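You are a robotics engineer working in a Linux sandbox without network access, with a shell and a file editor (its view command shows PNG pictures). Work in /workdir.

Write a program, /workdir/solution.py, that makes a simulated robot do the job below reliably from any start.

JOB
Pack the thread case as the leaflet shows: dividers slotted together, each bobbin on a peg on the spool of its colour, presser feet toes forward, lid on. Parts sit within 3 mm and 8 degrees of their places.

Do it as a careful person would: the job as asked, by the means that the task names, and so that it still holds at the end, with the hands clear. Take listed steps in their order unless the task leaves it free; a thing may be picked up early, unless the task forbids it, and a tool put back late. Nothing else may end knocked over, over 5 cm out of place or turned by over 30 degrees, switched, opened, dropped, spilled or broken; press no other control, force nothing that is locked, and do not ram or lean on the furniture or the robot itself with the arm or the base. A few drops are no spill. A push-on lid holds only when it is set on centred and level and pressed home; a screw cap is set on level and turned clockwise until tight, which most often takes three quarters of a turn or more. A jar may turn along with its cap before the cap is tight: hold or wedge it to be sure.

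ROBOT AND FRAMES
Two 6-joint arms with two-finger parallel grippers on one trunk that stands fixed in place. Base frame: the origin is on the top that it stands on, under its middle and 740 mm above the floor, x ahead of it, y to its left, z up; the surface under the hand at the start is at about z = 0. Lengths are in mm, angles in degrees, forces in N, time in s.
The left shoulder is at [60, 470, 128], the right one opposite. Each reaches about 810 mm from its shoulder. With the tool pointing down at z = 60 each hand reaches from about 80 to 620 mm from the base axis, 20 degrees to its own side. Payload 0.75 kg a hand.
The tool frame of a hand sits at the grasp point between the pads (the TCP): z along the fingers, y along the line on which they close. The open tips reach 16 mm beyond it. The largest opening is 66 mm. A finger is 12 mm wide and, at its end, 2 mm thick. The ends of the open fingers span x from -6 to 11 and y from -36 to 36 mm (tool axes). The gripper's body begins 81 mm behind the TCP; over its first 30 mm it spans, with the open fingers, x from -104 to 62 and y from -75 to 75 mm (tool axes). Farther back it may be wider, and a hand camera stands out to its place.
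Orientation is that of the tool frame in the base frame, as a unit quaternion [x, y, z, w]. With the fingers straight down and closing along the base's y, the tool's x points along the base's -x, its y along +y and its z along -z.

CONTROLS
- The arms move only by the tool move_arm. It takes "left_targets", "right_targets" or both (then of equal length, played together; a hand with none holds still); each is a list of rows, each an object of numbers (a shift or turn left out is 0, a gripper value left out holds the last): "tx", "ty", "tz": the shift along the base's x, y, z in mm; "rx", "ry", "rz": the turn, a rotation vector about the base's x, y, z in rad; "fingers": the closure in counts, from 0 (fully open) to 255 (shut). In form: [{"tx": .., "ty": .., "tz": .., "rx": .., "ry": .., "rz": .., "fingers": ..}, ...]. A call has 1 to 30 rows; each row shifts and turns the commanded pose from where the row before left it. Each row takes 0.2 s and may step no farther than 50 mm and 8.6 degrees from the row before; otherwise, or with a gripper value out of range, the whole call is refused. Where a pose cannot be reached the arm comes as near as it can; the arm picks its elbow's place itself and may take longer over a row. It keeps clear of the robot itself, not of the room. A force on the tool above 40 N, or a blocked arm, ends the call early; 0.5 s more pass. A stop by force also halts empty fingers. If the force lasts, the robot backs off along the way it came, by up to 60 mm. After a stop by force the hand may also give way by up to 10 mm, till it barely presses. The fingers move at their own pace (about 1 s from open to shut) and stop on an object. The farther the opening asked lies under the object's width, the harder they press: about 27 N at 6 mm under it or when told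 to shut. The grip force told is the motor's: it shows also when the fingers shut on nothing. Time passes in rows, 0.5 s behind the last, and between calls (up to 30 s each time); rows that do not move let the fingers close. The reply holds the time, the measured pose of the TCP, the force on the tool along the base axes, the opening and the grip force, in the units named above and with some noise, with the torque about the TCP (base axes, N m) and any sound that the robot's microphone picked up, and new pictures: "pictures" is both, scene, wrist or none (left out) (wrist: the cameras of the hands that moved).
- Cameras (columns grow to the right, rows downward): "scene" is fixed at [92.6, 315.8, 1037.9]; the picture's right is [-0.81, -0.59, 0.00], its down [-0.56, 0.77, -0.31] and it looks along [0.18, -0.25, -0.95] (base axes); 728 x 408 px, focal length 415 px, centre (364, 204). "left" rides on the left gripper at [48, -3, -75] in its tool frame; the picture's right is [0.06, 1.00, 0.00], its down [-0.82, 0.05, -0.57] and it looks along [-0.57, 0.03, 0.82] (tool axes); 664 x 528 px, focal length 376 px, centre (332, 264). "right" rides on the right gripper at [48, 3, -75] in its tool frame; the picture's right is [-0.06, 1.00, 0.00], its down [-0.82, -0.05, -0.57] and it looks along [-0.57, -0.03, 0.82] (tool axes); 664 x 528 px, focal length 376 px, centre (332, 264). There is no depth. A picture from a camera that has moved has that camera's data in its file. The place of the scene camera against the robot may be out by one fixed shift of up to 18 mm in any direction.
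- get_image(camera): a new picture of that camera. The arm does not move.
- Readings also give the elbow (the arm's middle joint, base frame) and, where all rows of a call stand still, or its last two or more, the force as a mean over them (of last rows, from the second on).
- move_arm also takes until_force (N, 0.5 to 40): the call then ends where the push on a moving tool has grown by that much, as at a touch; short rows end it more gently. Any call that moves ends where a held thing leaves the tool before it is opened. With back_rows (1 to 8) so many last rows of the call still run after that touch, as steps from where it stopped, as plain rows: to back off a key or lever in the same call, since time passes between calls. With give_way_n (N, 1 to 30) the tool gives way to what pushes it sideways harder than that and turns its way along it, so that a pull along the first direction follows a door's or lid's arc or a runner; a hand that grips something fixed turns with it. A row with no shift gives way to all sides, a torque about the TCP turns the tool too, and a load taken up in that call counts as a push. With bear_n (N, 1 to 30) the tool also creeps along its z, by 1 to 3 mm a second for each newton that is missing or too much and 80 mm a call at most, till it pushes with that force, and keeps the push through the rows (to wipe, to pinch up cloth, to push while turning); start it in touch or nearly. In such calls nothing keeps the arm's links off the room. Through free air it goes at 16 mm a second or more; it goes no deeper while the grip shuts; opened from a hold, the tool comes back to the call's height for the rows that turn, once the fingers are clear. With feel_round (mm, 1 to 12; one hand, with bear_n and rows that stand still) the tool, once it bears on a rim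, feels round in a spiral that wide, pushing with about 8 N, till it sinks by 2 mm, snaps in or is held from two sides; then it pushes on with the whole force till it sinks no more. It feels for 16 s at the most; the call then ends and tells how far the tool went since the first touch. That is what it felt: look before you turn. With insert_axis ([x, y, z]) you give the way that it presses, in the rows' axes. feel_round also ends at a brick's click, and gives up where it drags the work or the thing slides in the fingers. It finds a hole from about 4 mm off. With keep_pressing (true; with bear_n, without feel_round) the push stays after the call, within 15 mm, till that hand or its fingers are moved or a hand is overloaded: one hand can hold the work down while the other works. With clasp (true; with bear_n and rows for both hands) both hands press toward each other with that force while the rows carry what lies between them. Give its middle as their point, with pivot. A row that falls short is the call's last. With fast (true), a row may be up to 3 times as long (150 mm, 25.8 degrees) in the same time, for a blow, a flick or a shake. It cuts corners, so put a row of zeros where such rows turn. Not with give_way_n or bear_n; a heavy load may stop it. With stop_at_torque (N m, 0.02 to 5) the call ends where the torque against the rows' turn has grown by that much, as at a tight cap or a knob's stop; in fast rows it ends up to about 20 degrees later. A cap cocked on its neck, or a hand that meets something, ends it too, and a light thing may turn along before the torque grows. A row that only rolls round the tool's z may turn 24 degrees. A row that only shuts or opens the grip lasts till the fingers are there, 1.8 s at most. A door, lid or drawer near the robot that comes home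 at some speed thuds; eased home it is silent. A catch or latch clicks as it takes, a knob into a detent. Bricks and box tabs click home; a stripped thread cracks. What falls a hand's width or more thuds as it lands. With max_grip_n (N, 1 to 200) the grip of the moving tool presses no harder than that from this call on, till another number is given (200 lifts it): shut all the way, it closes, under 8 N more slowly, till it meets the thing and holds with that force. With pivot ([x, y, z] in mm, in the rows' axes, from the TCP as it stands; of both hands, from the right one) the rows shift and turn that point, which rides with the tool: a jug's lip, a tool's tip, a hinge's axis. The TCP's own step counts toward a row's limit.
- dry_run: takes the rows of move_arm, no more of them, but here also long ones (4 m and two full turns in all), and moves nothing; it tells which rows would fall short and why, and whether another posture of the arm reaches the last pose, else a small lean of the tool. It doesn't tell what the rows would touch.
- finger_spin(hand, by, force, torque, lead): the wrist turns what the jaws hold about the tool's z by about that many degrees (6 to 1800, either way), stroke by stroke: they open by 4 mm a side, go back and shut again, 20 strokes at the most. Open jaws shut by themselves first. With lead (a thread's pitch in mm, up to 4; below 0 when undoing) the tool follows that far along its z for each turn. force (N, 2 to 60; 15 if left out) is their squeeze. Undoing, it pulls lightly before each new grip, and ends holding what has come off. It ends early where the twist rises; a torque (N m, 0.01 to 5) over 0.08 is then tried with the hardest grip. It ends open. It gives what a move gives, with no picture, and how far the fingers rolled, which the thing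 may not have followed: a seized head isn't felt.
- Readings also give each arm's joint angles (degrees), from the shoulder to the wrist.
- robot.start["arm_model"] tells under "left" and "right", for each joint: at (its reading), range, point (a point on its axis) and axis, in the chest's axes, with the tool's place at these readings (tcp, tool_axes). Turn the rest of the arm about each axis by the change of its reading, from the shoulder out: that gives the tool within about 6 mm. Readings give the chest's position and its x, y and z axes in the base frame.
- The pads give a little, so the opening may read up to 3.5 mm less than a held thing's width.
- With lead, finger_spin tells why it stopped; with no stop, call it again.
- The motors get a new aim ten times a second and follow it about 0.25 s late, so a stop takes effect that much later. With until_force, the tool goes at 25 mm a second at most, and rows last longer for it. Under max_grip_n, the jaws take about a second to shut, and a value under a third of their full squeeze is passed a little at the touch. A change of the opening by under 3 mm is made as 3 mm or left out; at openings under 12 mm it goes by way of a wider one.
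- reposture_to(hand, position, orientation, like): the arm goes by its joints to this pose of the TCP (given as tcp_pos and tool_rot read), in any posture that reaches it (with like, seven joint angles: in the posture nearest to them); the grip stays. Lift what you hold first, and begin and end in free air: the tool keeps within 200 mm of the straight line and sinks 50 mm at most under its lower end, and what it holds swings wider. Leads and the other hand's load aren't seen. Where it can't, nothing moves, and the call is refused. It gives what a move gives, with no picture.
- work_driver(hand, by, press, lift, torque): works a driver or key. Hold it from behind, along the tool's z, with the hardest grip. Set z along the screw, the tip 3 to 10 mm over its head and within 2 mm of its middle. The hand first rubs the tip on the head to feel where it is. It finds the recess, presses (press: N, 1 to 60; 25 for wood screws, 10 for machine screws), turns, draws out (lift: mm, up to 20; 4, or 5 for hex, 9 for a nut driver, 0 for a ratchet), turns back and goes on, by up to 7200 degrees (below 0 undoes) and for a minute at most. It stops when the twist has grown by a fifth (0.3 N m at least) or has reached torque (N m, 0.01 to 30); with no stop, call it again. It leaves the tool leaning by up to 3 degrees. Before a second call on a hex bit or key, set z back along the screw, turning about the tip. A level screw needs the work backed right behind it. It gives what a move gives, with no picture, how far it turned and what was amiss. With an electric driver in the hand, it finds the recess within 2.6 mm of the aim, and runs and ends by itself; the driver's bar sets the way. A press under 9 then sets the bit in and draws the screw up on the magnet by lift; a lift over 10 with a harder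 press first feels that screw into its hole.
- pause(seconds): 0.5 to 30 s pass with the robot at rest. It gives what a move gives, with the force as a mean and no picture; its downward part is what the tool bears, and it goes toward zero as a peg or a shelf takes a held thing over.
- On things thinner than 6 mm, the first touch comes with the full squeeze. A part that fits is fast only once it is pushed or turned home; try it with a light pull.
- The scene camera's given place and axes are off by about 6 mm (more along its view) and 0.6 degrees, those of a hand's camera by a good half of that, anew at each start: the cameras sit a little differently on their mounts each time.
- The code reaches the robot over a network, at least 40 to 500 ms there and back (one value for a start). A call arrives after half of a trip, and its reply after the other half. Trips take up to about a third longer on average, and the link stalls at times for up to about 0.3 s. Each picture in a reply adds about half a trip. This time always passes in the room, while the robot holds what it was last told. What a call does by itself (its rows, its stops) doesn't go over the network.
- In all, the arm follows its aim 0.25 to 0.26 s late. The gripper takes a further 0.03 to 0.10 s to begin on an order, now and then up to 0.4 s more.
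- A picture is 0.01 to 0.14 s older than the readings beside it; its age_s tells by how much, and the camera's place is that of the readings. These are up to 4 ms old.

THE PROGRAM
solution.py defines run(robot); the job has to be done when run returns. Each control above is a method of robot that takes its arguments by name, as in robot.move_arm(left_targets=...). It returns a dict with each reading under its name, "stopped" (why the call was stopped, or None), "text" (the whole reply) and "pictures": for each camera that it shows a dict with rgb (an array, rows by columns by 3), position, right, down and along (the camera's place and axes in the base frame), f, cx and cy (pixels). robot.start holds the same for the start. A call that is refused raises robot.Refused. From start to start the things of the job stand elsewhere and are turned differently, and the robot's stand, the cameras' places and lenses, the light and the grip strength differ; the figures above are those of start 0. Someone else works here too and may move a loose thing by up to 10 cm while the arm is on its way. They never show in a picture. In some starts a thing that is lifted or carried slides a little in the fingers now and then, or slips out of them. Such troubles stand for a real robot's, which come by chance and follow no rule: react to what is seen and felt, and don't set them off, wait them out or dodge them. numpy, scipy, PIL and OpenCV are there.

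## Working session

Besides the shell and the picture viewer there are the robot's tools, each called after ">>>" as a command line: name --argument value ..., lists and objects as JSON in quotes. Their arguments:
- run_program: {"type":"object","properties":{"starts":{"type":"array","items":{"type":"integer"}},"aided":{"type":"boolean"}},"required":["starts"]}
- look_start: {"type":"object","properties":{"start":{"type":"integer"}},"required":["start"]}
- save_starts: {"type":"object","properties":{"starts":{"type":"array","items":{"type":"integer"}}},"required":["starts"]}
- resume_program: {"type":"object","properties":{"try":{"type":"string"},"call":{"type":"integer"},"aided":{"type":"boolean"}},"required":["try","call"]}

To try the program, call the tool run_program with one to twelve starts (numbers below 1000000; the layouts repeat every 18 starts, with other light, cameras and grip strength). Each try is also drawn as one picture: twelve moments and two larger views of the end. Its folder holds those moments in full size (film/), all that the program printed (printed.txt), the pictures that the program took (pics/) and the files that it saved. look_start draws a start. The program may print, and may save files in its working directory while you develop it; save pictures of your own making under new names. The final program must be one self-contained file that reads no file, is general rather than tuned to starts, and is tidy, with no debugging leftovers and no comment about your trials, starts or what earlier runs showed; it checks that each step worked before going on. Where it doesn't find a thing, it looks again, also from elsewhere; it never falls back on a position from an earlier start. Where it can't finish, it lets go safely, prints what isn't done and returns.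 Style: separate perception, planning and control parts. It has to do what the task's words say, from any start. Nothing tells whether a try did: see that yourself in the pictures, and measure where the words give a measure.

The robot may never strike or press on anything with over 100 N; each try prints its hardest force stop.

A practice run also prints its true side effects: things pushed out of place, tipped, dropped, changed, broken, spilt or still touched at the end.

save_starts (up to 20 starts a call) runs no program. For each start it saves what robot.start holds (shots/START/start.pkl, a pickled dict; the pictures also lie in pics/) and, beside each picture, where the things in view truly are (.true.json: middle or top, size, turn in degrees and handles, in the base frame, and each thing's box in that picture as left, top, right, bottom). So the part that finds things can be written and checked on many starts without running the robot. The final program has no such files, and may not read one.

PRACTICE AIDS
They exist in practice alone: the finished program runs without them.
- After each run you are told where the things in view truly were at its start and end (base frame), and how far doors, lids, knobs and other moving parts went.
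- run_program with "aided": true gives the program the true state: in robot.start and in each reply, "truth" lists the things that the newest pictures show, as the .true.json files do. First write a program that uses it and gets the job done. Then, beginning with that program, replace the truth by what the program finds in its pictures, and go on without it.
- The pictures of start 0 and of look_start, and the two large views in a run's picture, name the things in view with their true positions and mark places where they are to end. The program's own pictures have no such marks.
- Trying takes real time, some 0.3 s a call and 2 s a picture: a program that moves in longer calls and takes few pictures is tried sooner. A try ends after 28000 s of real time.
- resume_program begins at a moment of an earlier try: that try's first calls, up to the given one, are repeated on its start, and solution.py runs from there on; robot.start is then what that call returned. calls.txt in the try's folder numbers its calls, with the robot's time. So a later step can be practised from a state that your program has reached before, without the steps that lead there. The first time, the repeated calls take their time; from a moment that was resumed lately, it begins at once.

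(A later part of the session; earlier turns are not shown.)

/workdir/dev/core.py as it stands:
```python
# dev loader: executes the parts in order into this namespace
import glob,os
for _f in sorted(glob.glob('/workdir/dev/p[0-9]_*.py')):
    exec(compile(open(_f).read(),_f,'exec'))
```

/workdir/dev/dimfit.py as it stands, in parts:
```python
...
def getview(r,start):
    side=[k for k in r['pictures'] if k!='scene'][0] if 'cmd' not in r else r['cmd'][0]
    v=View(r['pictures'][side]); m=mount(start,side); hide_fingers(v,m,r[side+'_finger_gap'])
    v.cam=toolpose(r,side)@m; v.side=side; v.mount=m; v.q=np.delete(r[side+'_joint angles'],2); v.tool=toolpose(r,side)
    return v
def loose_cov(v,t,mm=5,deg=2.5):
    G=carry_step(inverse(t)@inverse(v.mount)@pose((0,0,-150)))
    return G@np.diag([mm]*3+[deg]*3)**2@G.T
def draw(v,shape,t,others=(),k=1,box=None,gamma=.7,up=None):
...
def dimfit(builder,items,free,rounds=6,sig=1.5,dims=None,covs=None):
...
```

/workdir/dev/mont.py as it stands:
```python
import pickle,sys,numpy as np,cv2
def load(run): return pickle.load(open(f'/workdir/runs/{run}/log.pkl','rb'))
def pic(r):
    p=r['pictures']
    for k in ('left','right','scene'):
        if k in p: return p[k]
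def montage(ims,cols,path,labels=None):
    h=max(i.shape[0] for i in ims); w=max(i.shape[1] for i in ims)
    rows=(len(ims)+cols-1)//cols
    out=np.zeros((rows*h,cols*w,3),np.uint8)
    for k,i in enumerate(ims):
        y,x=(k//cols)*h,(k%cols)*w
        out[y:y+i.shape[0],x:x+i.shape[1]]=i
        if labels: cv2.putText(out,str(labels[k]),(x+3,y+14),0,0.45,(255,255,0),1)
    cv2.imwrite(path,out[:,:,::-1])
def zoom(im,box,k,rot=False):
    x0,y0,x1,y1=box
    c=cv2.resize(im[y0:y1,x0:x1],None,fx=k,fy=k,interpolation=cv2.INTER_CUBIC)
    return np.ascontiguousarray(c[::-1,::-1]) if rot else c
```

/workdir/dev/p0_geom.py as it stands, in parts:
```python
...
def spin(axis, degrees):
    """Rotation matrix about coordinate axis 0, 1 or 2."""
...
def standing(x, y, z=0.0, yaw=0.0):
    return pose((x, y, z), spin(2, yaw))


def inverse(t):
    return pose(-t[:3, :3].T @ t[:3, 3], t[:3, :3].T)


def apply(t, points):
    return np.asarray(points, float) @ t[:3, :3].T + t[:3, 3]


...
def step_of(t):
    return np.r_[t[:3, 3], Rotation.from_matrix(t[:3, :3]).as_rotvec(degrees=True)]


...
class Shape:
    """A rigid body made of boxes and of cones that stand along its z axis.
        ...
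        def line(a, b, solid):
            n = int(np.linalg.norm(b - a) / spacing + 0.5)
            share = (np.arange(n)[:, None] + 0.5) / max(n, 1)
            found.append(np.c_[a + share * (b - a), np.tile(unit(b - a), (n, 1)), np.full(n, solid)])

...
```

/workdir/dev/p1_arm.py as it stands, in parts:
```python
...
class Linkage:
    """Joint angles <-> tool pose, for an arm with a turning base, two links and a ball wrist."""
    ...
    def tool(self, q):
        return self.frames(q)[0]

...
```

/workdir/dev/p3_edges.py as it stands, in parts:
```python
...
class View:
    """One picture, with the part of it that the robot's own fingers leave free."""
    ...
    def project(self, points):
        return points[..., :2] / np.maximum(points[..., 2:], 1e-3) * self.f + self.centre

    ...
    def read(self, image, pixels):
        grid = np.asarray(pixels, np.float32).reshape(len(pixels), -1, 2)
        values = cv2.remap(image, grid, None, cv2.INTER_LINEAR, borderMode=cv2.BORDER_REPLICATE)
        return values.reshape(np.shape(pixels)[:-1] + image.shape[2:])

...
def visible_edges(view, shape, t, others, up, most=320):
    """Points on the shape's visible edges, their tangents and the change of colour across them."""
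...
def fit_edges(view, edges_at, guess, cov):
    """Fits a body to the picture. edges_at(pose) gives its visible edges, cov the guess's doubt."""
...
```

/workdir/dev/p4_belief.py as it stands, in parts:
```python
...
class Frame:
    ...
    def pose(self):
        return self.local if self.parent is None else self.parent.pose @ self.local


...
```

View /workdir/v/a.png

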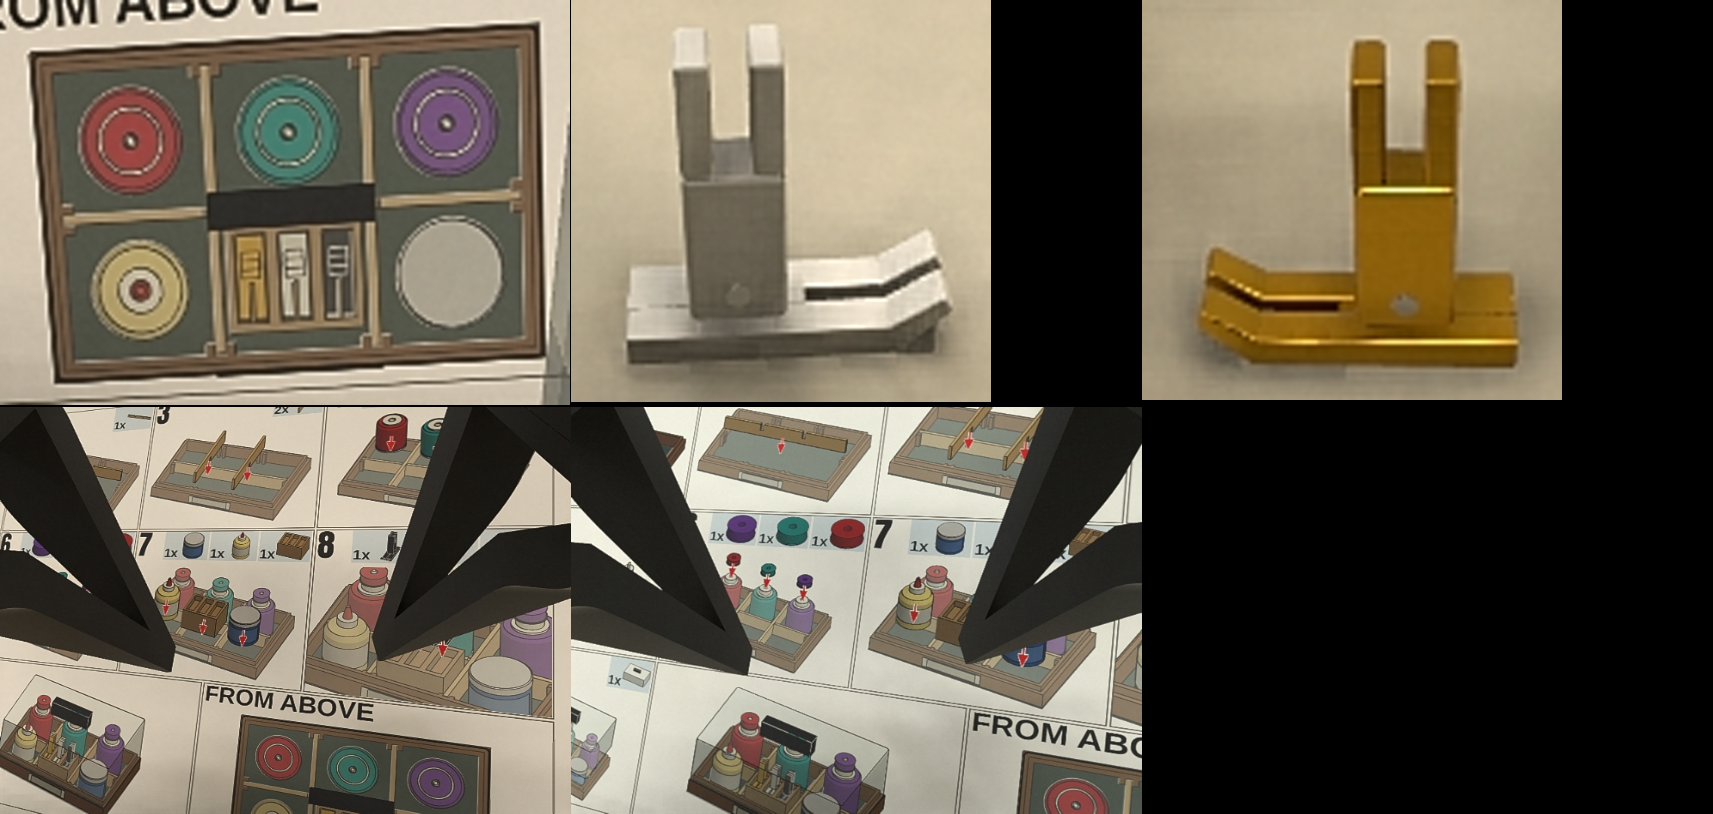

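```bash
cd /workdir/dev && cat > /tmp/m1.py <<'E'
import sys; sys.path.insert(0,'/workdir/dev')
from mont import *
L=load('004_start0')
f=lambda r: np.ascontiguousarray(pic(r)['rgb'][::-1,::-1])
im=f(L[38])
# corners in zoomed picture (x3 from 235,55)
c=np.array([(28,53),(540,22),(546,357),(55,383)],np.float32)
c=(c+.5)/3-.5+(235,55)
k=5
dst=np.array([(-107.5,-68.5),(107.5,-68.5),(107.5,68.5),(-107.5,68.5)])*k+(600,400)
H=cv2.getPerspectiveTransform(c.astype(np.float32),dst.astype(np.float32))
o=cv2.warpPerspective(im,H,(1200,800),flags=cv2.INTER_CUBIC)
for x in (-67,0,67):
    for y in (-31,31):
        cv2.circle(o,(600+int(x*k),400+int(y*k)),int(22*k),(0,255,255),1); cv2.drawMarker(o,(600+int(x*k),400+int(y*k)),(0,255,255),0,20)
for x in (-33.5,33.5,-99.5,99.5): cv2.line(o,(600+int(x*k),0),(600+int(x*k),800),(0,255,0))
for y in (0,-60.5,60.5): cv2.line(o,(0,400+int(y*k)),(1200,400+int(y*k)),(0,255,0))
cv2.rectangle(o,(600-int(29.5*k),400+8*k),(600+int(29.5*k),400+54*k),(255,0,255))
cv2.imwrite('/workdir/v/a.png',o[:,:,::-1])
E
python /tmp/m1.py
```

```text
(no output)
```

View /workdir/v/a.png

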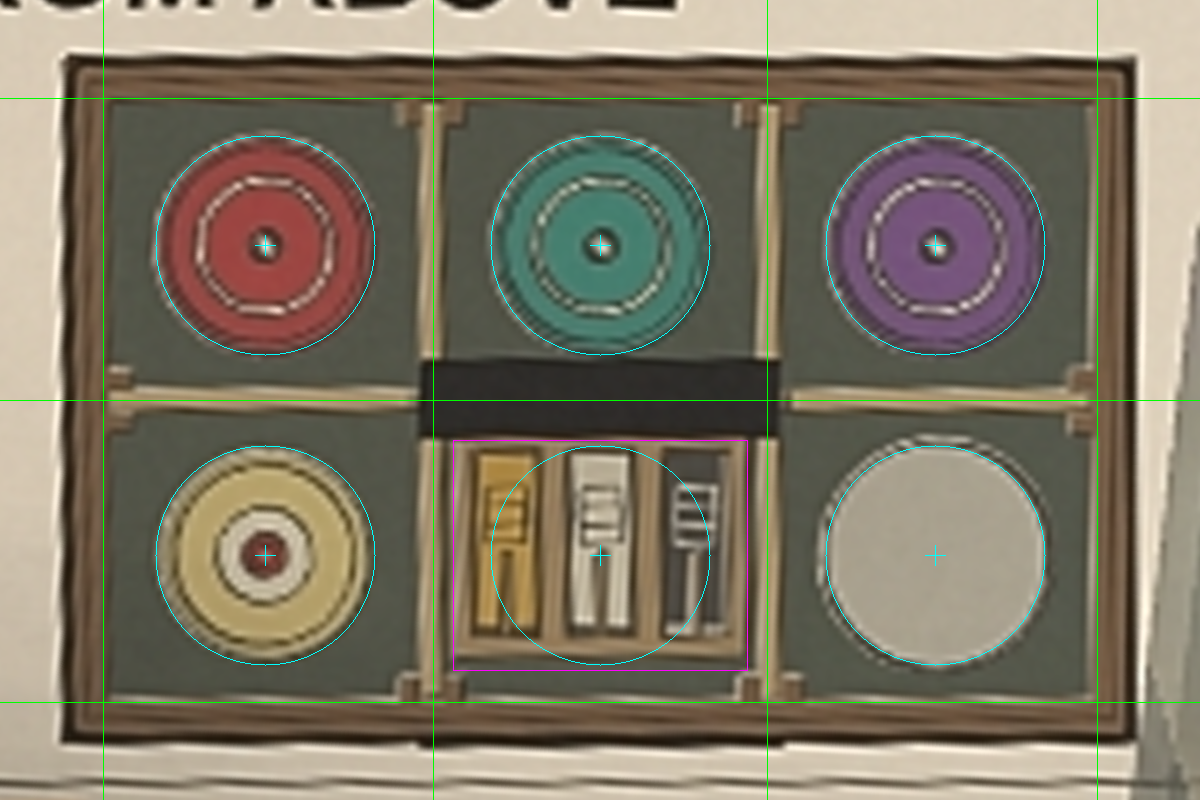

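```bash
cd /workdir/dev
cat > /tmp/m1.py <<'E'
import sys; sys.path.insert(0,'/workdir/dev')
from mont import *
L=load('004_start0')
f=lambda r: np.ascontiguousarray(pic(r)['rgb'][::-1,::-1])
g=lambda im:(255*(im/255)**.75).astype(np.uint8)
ims=[zoom(g(f(L[19])),(295,205,405,325),4),zoom(g(f(L[23])),(265,195,415,370),2.75),zoom(g(f(L[18])),(290,225,400,325),4),zoom(g(f(L[19])),(175,135,275,225),4.4),
zoom(g(f(L[14])),(200,195,400,395),2.2),zoom(g(f(L[47])),(260,205,400,375),2.8),zoom(g(f(L[50])),(255,225,385,365),3.3),zoom(g(f(L[35])),(250,235,360,365),3.7)]
montage(ims,4,'/workdir/v/a.png')
print([ (t['name'],t['centre'],t['size'],t['yaw']) for t in L[50]['truth']])
E
python /tmp/m1.py
```

```text
[('thread case', [347.0, 40.0, 15.0], [215.0, 138.0, 30.0], -92.0), ('long divider', [446.0, 374.0, 22.0], [197.0, 4.0, 24.0], -88.0), ('short divider', [366.0, 372.0, 22.0], [119.0, 4.0, 24.0], -88.0), ('short divider', [406.0, 373.0, 22.0], [119.0, 4.0, 24.0], -88.0), ('red spool', [432.0, 192.0, 29.0], [44.0, 42.0, 58.0], 88.0), ('bobbin peg', [243.0, 43.0, 19.0], [21.0, 21.0, 38.0], -1.0), ('red bobbin', [299.0, 281.0, 30.0], [25.0, 24.0, 11.0], -78.0), ('teal spool', [328.0, 201.0, 29.0], [44.0, 42.0, 58.0], -170.0), ('bobbin peg', [313.0, -210.0, 19.0], [21.0, 21.0, 38.0], 67.0), ('teal bobbin', [275.0, 395.0, 30.0], [25.0, 24.0, 11.0], -78.0), ('purple spool', [117.0, 176.0, 29.0], [44.0, 42.0, 58.0], -143.0), ('bobbin peg', [241.0, 211.0, 19.0], [21.0, 21.0, 38.0], -79.0), ('purple bobbin', [287.0, 338.0, 30.0], [25.0, 24.0, 11.0], -78.0), ('foot block', [298.0, -285.0, 19.0], [59.0, 46.0, 38.0], -78.0), ('gold presser foot', [455.0, -80.0, 19.0], [12.0, 36.0, 38.0], 175.0), ('white presser foot', [181.0, -178.0, 19.0], [12.0, 36.0, 38.0], 65.0)]
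```

View /workdir/v/a.png

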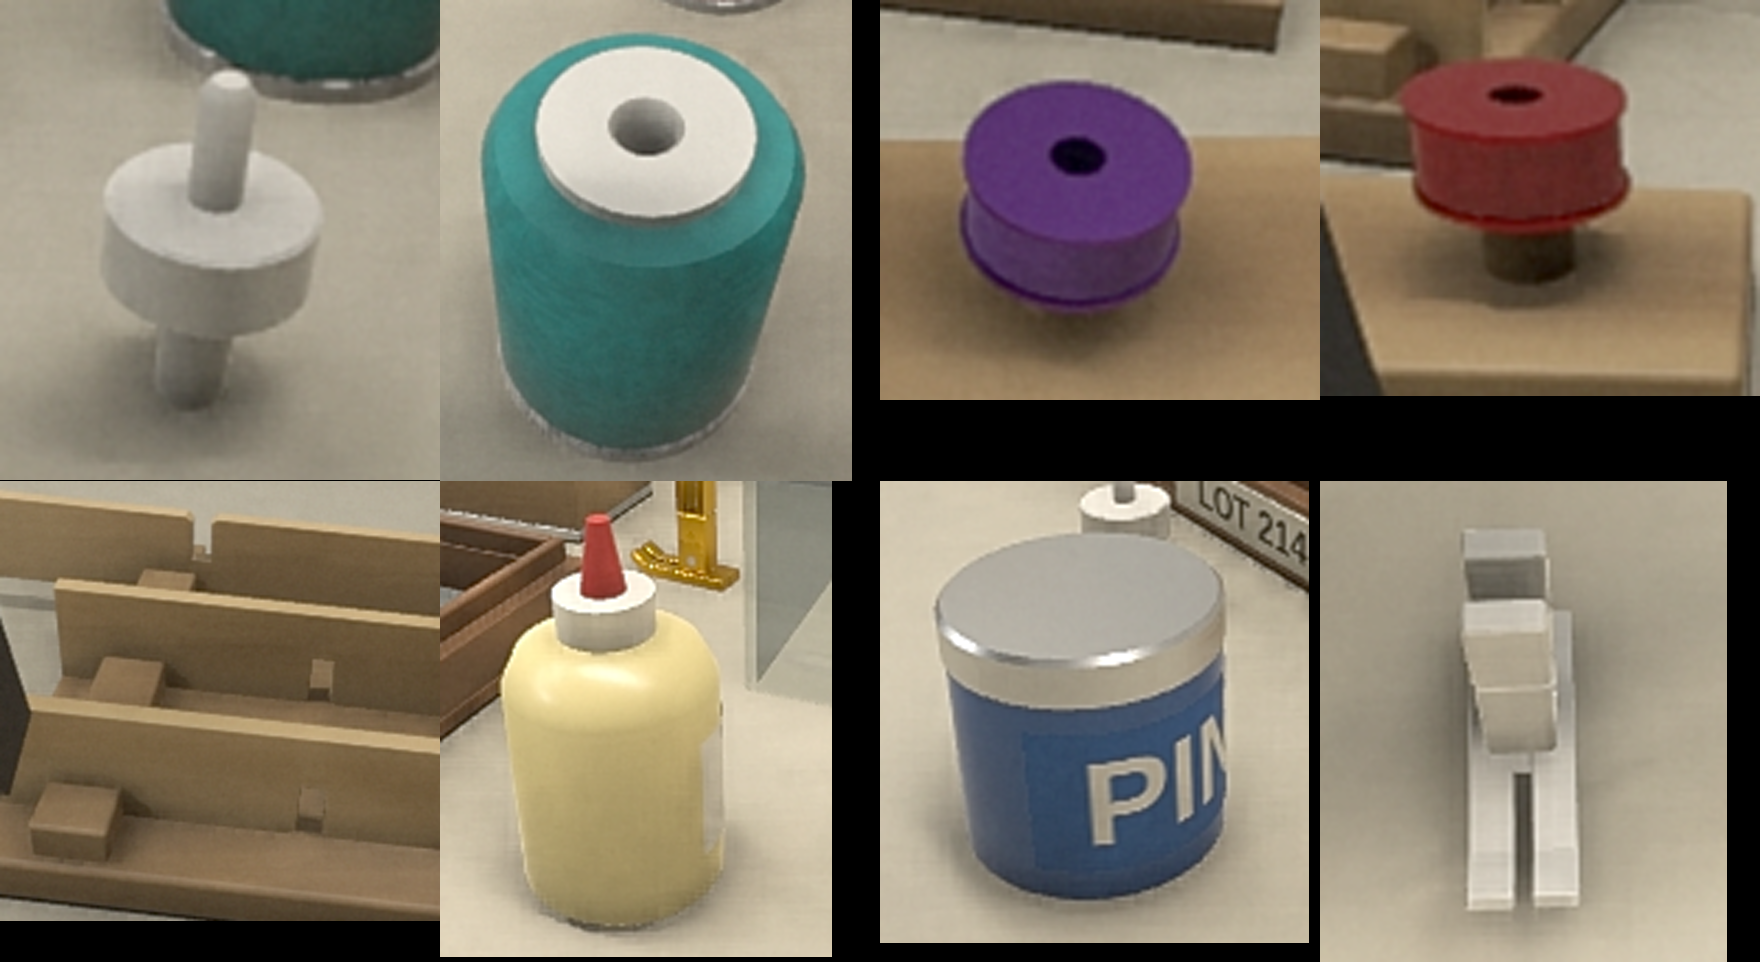

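```bash
cd /workdir/dev && cat > shapes0.py <<'E'
from dimfit import *
WHITE,BEECH,OAK=(205,203,195),(170,138,90),(140,108,70)
def peg_shape(rs=3.9,rt=2.8,zt=2.5,z0=16,z1=24,rc=10.5,rp=2.7,zp=36,rq=1.6):
    return Shape(cones=[(0,zt,rt,rs,WHITE),(zt,z0,rs,rs,WHITE),(z0,z1,rc,rc,WHITE),(z1,zp,rp,rp,WHITE),(zp,38,rp,rq,WHITE)])
def spool_shape(c=(20,115,110),r0=21.5,zb=2,r=21,z1=50,r2=17,z2=56.5,rd=14,rh=4.8):
    return Shape(cones=[(0,zb,r0,r0,(150,148,140)),(zb,z1,r,r,c),(z1,z2,r,r2,c),(z2,57.95,rd,rd,WHITE),(57.95,58,rh,rh,(95,95,88))])
def bobbin_shape(c=(90,35,125),r=12.5,ri=11.5,t=1,rh=3.2):
    return Shape(cones=[(0,t,r,r,c),(t,11-t,ri,ri,c),(11-t,10.95,r,r,c),(10.95,11,rh,rh,np.array(c)*.25)])
def oil_shape(r=21,z1=44,r2=18,z2=51,r3=10,z3=55,rc=9,zc=63,rn=4.2,rt=2):
    Y=(205,190,120)
    return Shape(cones=[(0,z1,r,r,Y),(z1,z2,r,r2,Y),(z2,z3,r2,r3,Y),(z3,zc,rc,rc,WHITE),(zc,78,rn,rt,(170,40,40))])
def tin_shape(r=22.5,z1=36,rl=23,z2=44,rt=22,z3=45):
    S=(160,160,155)
    return Shape(cones=[(0,z1,r,r,(30,65,125)),(z1,z2,rl,rl,(200,195,185)),(z2,z3,rl,rt,S)])
def block_shape(hx=29.5,hy=23,px=7,py=19,pitch=19,zf=30):
    b=[((-hx,hx),(-hy,hy),(0,zf),OAK)]
    for s in (-1,1):
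        b+=[((-hx,hx),(s*py,s*hy),(zf,38),OAK),((s*px,s*(pitch-px)),(-py,py),(zf,38),OAK),((s*(pitch+px),s*hx),(-py,py),(zf,38),OAK)]
    return Shape(b)
def foot_shape(c=WHITE,hw=6,heel=18,knee=-11,t=3,rise=28,toe=7.5,slot=1.2,y0=0,y1=11,sw=4,zs=24,prong=3.4,pw=3.3):
    b=[((-hw,hw),(y0-1,heel),(0,t),c),((-sw,sw),(y0,y1),(t,zs),c),((-pw,pw),(y0,y0+prong),(zs,38),c),((-pw,pw),(y1-prong,y1),(zs,38),c)]
    for s in (-1,1):
        b+=[((s*slot,s*hw),(knee,y0-1),(0,t),c),((s*slot,s*hw),(-toe,0),(0,t),c,pose((0,knee,0),spin(0,-rise)))]
    return Shape(b)
def rack_shape(hx=59,hy=56,bx=42,bw=7,bz=18,gap=2.6,by=54,nx=33.5,nw=2.6,nz=12,hl=98.5,hs=59.5,th=2,pitch=40):
    b=[((-hx,hx),(-hy,hy),(0,10),OAK)]
    for s in (-1,1):
        for u in (-1,1):
            b+=[((s*(bx-bw),s*(bx+bw)),(u*gap,u*(pitch-gap)),(10,bz),OAK),((s*(bx-bw),s*(bx+bw)),(u*(pitch+gap),u*by),(10,bz),OAK)]
    y=np.array([-th,th])
    b+=[((-hl,hl),y+pitch,(10,34-nz),BEECH),((nw-nx,nx-nw),y+pitch,(34-nz,34),BEECH)]+[((s*(nx+nw),s*hl),y+pitch,(34-nz,34),BEECH) for s in (-1,1)]
    for k in (0,-pitch):
        b+=[((-hs,hs),y+k,(10+nz,34),BEECH)]+[((s*nw,s*hs),y+k,(10,10+nz),BEECH) for s in (-1,1)]
    return Shape(b)
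if __name__=='__main__':
    L=load('004_start0'); ims=[]
    jobs=[(peg_shape,[(19,(241,211,0,0)),(20,(241,211,0,0)),(26,(313,-210,0,0)),(47,(313,-210,0,0)),(29,(313,-210,0,0))],'rs z0 z1 rp'),
      (spool_shape,[(23,(328,201,0,0)),(19,(328,201,0,0)),(15,(328,201,0,0))],'z1 r2 z2 rd rh'),
      (bobbin_shape,[(18,(287,338,24,0)),(13,(287,338,24,0))],'ri rh'),
      (block_shape,[(i,(298,-285,0,-78)) for i in (25,26,29)],'px py pitch zf'),
      (foot_shape,[(i,(181,-178,0,65)) for i in (32,35)],'knee t toe slot y0 y1 sw zs prong pw'),
      (rack_shape,[(i,(406,373,0,-88)) for i in (13,14,15,18)],'hx hy bx bw bz by nx nw nz th')]
    for b,views,free in jobs:
        s=b(); items=[]
        for i,p in views:
            v=getview(L[i],0); g=inverse(v.cam)@standing(*p); cov=loose_cov(v,g,6,2)
            f=fit_edges(v,lambda t:visible_edges(v,s,t,[],t[:3,2]),g,cov); items.append([v,f.pose,g,cov]); print(i,round(f.match,2),end='; ')
        d=dimfit(b,items,free.split(),rounds=8)
        ims+=[draw(v,b(**d),t,k=330,box='auto') for v,t,*_ in items]
    montage(ims,5,'/workdir/v/a.png')
E
python shapes0.py
```

```text
Traceback (most recent call last):
  File "/workdir/dev/shapes0.py", line 47, in <module>
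    f=fit_edges(v,lambda t:visible_edges(v,s,t,[],t[:3,2]),g,cov); items.append([v,f.pose,g,cov]); print(i,round(f.match,2),end='; ')
  File "/workdir/dev/p3_edges.py", line 150, in fit_edges
    points, tangents, change = edges_at(t)
                               ~~~~~~~~^^^
  File "/workdir/dev/shapes0.py", line 47, in <lambda>
    f=fit_edges(v,lambda t:visible_edges(v,s,t,[],t[:3,2]),g,cov); items.append([v,f.pose,g,cov]); print(i,round(f.match,2),end='; ')
                           ~~~~~~~~~~~~~^^^^^^^^^^^^^^^^^^
  File "/workdir/dev/p3_edges.py", line 63, in visible_edges
    points, tangents, _ = shape.edges(inverse(t)[:3, 3], spacing)
                          ~~~~~~~~~~~^^^^^^^^^^^^^^^^^^^^^^^^^^^^
  File "/workdir/dev/p0_geom.py", line 150, in edges
    for z, r in ((z0, r0), (z1, r1))[z1 - z0 < 0.5:]:
                ~~~~~~~~~~~~~~~~~~~~^^^^^^^^^^^^^^^^
TypeError: slice indices must be integers or None or have an __index__ method
```

View /workdir/v/a.png

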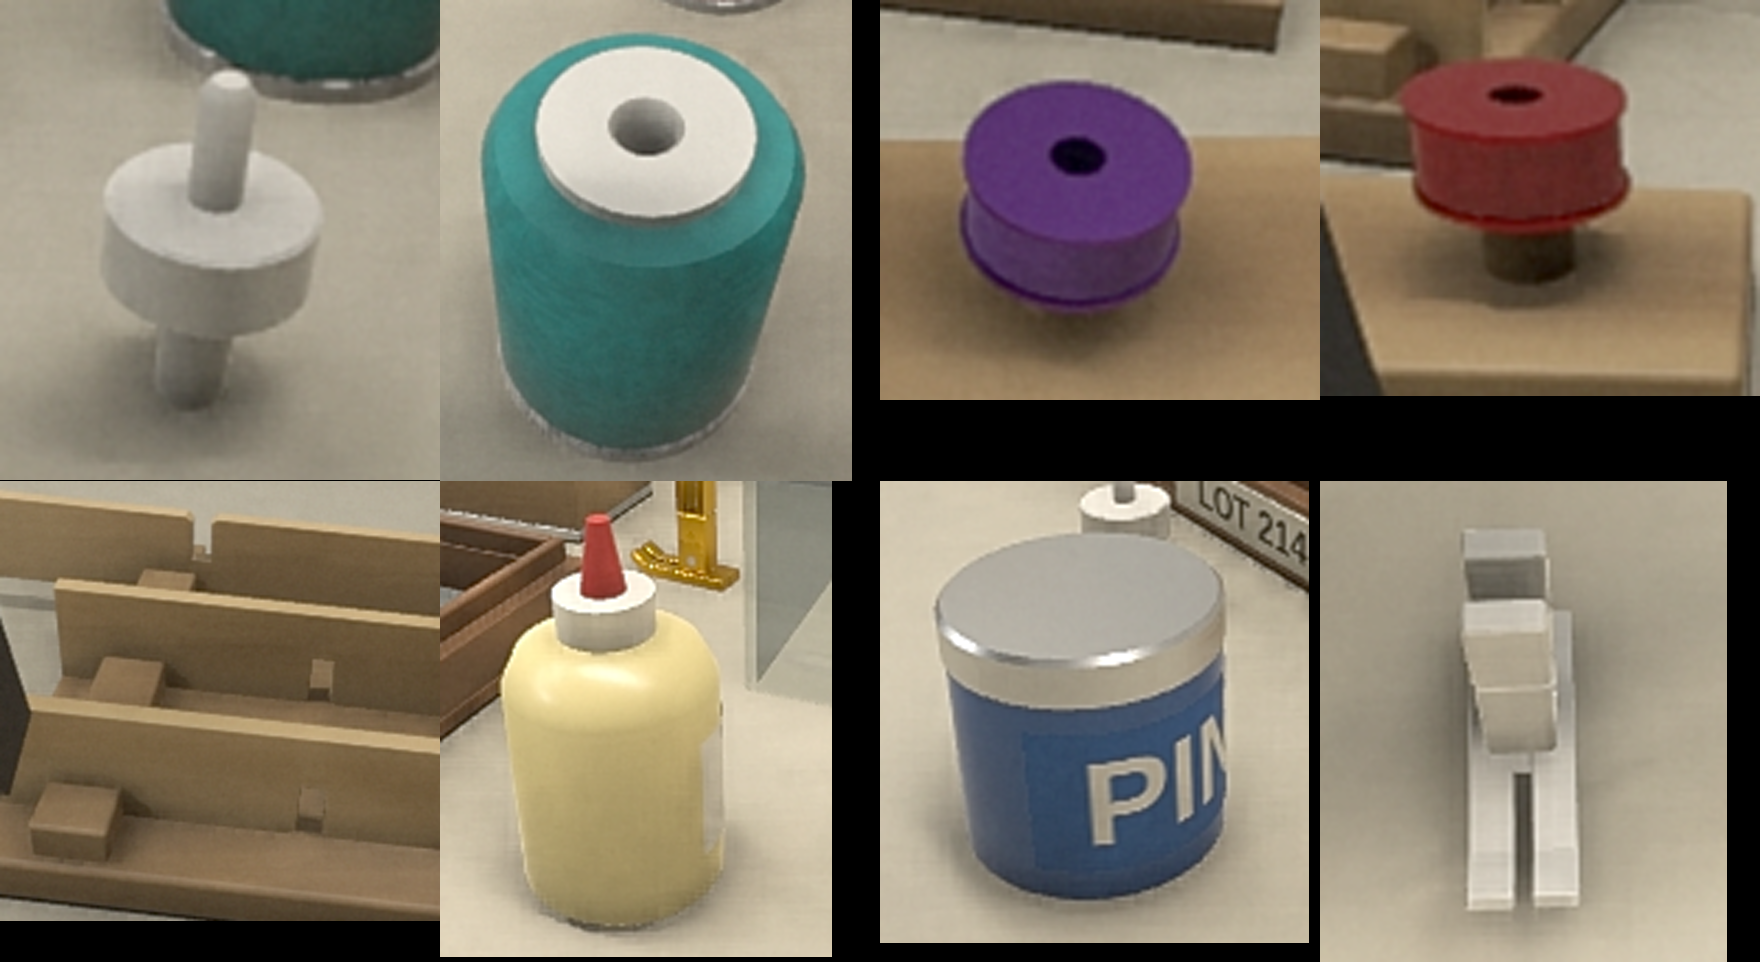

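```bash
cd /workdir/dev && sed -i 's/\[z1 - z0 < 0.5:\]/[int(z1 - z0 < 0.5):]/' p0_geom.py && python t5.py 2>&1 | grep -v '^ *\[\[' | head -24
```

```text
0 both innov [1.26 1.41 0.83 0.14 0.15 0.08] pred [0.91 0.9  0.87 0.15 0.16 0.12] match 0.3341942084006735
 [ -1.77   1.08  -1.22   0.02   0.3    0.26   1.55   1.38   1.12   0.28   0.43   0.22   0.24   1.  ]
 [ -1.86   0.12  -1.82   0.36  -0.21   0.27   1.27   1.27   1.21   0.24   0.39   0.19   0.25   1.  ]
 [  0.22   0.73  -0.19   0.08  -0.08  -0.05   1.06   1.07   0.77   0.2    0.19   0.15   0.26   1.  ]]
[354.73  41.12  -0.85   0.01   0.04 -91.28] [ 0.    0.   -0.77  0.03  0.02  0.  ]
[-0.18 -0.06 -0.55  0.08 -1.46  4.2   0.    0.02 -0.01 -0.11 -0.03 -0.    0.    0.    0.    0.    0.    0.    5.85 -1.26 -0.06] [0.06 0.17 0.22 0.05 0.08 0.13]
[ 0.43  0.96 -0.53 -0.56 -2.03 -0.82  0.   -0.04 -0.07 -0.11  0.38 -0.   -0.    0.   -0.   -0.   -0.   -0.    3.96 -0.64 -0.72] [0.05 0.15 0.21 0.05 0.08 0.14]
0 tcp innov [1.28 1.45 0.84 0.14 0.16 0.08] pred [0.91 0.9  0.87 0.15 0.16 0.12] match 0.3341942084006735
0 joint innov [1.28 1.48 0.98 0.14 0.16 0.08] pred [0.91 0.9  0.87 0.15 0.16 0.12] match 0.3341942084006735
4 both innov [0.59 0.65 0.68 0.12 0.1  0.07] pred [0.85 0.9  0.79 0.17 0.14 0.12] match 0.359666183186248
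 [ -3.57   1.87  -1.73   0.43   0.28  -0.15   1.37   1.44   1.27   0.42   0.28   0.22   0.34   1.  ]
 [ -1.04   2.94  -4.04   0.55  -0.62  -0.48   1.33   1.15   1.1    0.41   0.23   0.22   0.34   1.  ]
 [ -0.69  -0.17   0.46  -0.04  -0.07   0.06   0.9    1.08   0.89   0.25   0.16   0.15   0.42   1.  ]]
[231.34 -12.94   1.77  -0.     0.08  -8.  ] [ 0.   -0.    2.02  0.    0.06  0.  ]
[-0.55  0.26 -0.12  1.3   3.49 -1.58  0.   -0.   -0.01 -0.17 -0.16 -0.    0.   -0.   -0.   -0.    0.   -0.    4.07  0.7  -1.7 ] [0.06 0.16 0.21 0.05 0.08 0.15]
[ 0.64 -0.54  0.7  -1.32  0.98 -1.13  0.    0.02  0.01 -0.14 -0.28 -0.    0.    0.   -0.    0.   -0.    0.    3.98  0.14 -1.24] [0.06 0.14 0.2  0.05 0.08 0.14]
4 tcp innov [0.62 0.71 0.69 0.12 0.11 0.07] pred [0.85 0.9  0.79 0.17 0.14 0.12] match 0.359666183186248
4 joint innov [0.59 0.69 0.75 0.13 0.1  0.07] pred [0.85 0.9  0.79 0.17 0.14 0.12] match 0.359666183186248
```

```bash
cd /workdir/dev && python - <<'E'
import re
s=open('shapes0.py').read()
s=s.replace("v=getview(L[i],0); g=inverse(v.cam)@standing(*p); cov=loose_cov(v,g,6,2)",
"v=getview(L[i],0); v.cam=Linkage(st,v.side).tool(v.q+OFF[v.side])@pose((4,-1,0))@v.mount; g=inverse(v.cam)@standing(*p); cov=np.diag([7,7,2,.7,.7,1.5])**2")
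s=s.replace("L=load('004_start0'); ims=[]","L=load('004_start0'); ims=[]; st=pickle.load(open('../shots/0/start.pkl','rb')); OFF=dict(left=np.array([.3,0,-.55,.08,-1.46,4.2]),right=np.array([.9,.8,-.7,-.56,-2,-.82]))")
s=s.replace("print(i,round(f.match,2),end='; ')","print(i,round(f.match,2),np.round(step_of(inverse(g)@f.pose),1),end='; ')")
open('shapes0.py','w').write(s)
E
python shapes0.py
```

```text
19 0.55 [ 6.9 -3.6  0.2  0.6 -0.6  0. ]; 20 0.57 [ 7.2 -3.7  1.  -0.1 -0.6 -0. ]; 26 0.47 [ 7.6  4.1 -2.7  0.1 -0.3  0. ]; 47 0.48 [ 7.2  2.6 -1.6 -0.1 -0.2  0. ]; 29 0.55 [ 5.1  3.1 -2.7  0.3 -0.1  0. ]; match 0.555 {'rs': 3.48, 'z0': 16.15, 'z1': 24.45, 'rp': 2.61} sd [0.08 0.15 0.1  0.04]
23 0.28 [ 4.1 -4.2  3.6  0.1 -0.8 -0. ]; 19 0.24 [-1.7 -3.4  2.4  0.2 -0.1  0. ]; 15 0.27 [ 7.3 -2.4  2.3 -0.4 -0.4  0. ]; match 0.284 {'z1': 51.02, 'r2': 17.66, 'z2': 55.96, 'rd': 13.64, 'rh': 4.58} sd [0.13 0.09 0.1  0.06 0.08]
18 0.43 [ 7.7 -3.5  0.9  0.2  0.  -0. ]; 13 0.31 [ 7.2 -3.8 -0.7  0.  -0.2 -0. ]; match 0.38 {'ri': 11.21, 'rh': 2.94} sd [0.16 0.13]
25 0.44 [ 0.4  6.9 -2.6 -0.5 -0.1  0.6]; 26 0.51 [-0.4  7.3 -1.9  0.1 -0.2  0.7]; 29 0.42 [-0.7  6.1 -2.2 -0.1 -0.6  0.4]; match 0.475 {'px': 6.9, 'py': 18.88, 'pitch': 19.08, 'zf': 28.32} sd [0.04 0.06 0.04 0.1 ]
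32 0.34 [ 5.8 -4.9 -2.7  0.1 -0.8  1. ]; 35 0.41 [ 5.2 -3.7 -0.5  1.2  0.2  0.9]; match 0.398 {'knee': -11.04, 't': 3.78, 'toe': 8.04, 'slot': 1.12, 'y0': -0.01, 'y1': 10.78, 'sw': 3.85, 'zs': 23.45, 'prong': 3.17, 'pw': 3.85} sd [0.32 0.13 0.31 0.07 0.18 0.16 0.07 0.22 0.08 0.07]
13 0.43 [ 4.2  7.6  2.9  0.1  0.1 -0.4]; 14 0.36 [ 4.1  7.8  3.3  0.4  0.1 -0.1]; 15 0.39 [ 3.2  7.8  2.1  0.4 -0.4 -0.4]; 18 0.33 [ 4.   6.6  3.2  0.4  0.2 -0.2]; match 0.397 {'hx': 59.89, 'hy': 56.14, 'bx': 42.14, 'bw': 6.71, 'bz': 17.63, 'by': 53.96, 'nx': 34.0, 'nw': 2.58, 'nz': 12.5, 'th': 2.0} sd [0.06 0.05 0.05 0.05 0.08 0.1  0.08 0.06 0.16 0.02]
```

View /workdir/v/a.png

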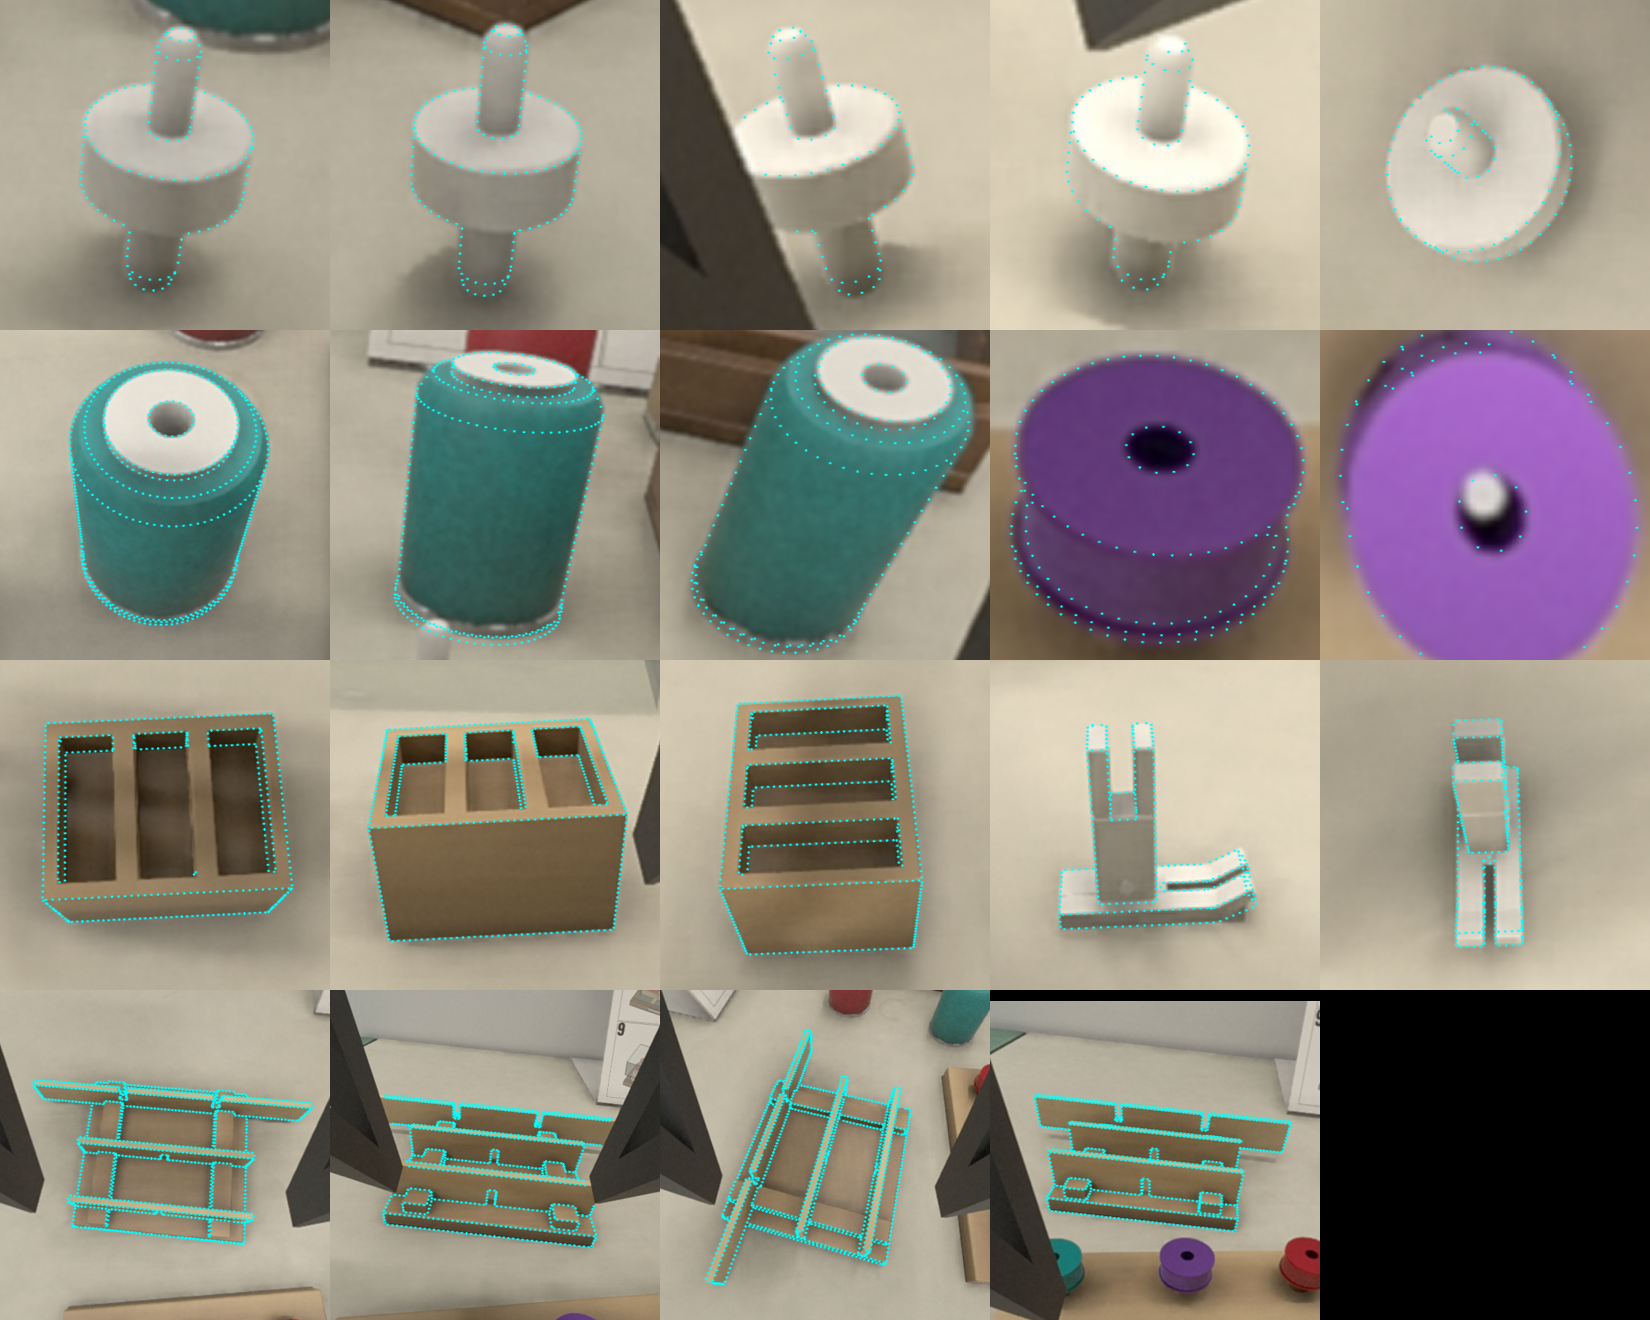

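```bash
cd /workdir/dev
cat > /tmp/m1.py <<'E'
import sys; sys.path.insert(0,'/workdir/dev')
from core import *
from mont import *
ims=[]
for k in range(18):
    st=pickle.load(open(f'/workdir/shots/{k}/start.pkl','rb')); p=st['pictures']['scene']; v=View(p)
    X,Y=np.meshgrid(np.arange(900,-100,-3.),np.arange(700,-800,-3.),indexing='ij')
    px=v.project(apply(inverse(v.told),np.dstack([X,Y,0*X+10])))
    ims.append(cv2.remap(p['rgb'],px.astype(np.float32),None,cv2.INTER_CUBIC))
montage(ims,4,'/workdir/v/a.png',list(range(18)))
E
python /tmp/m1.py
```

```text
(no output)
```

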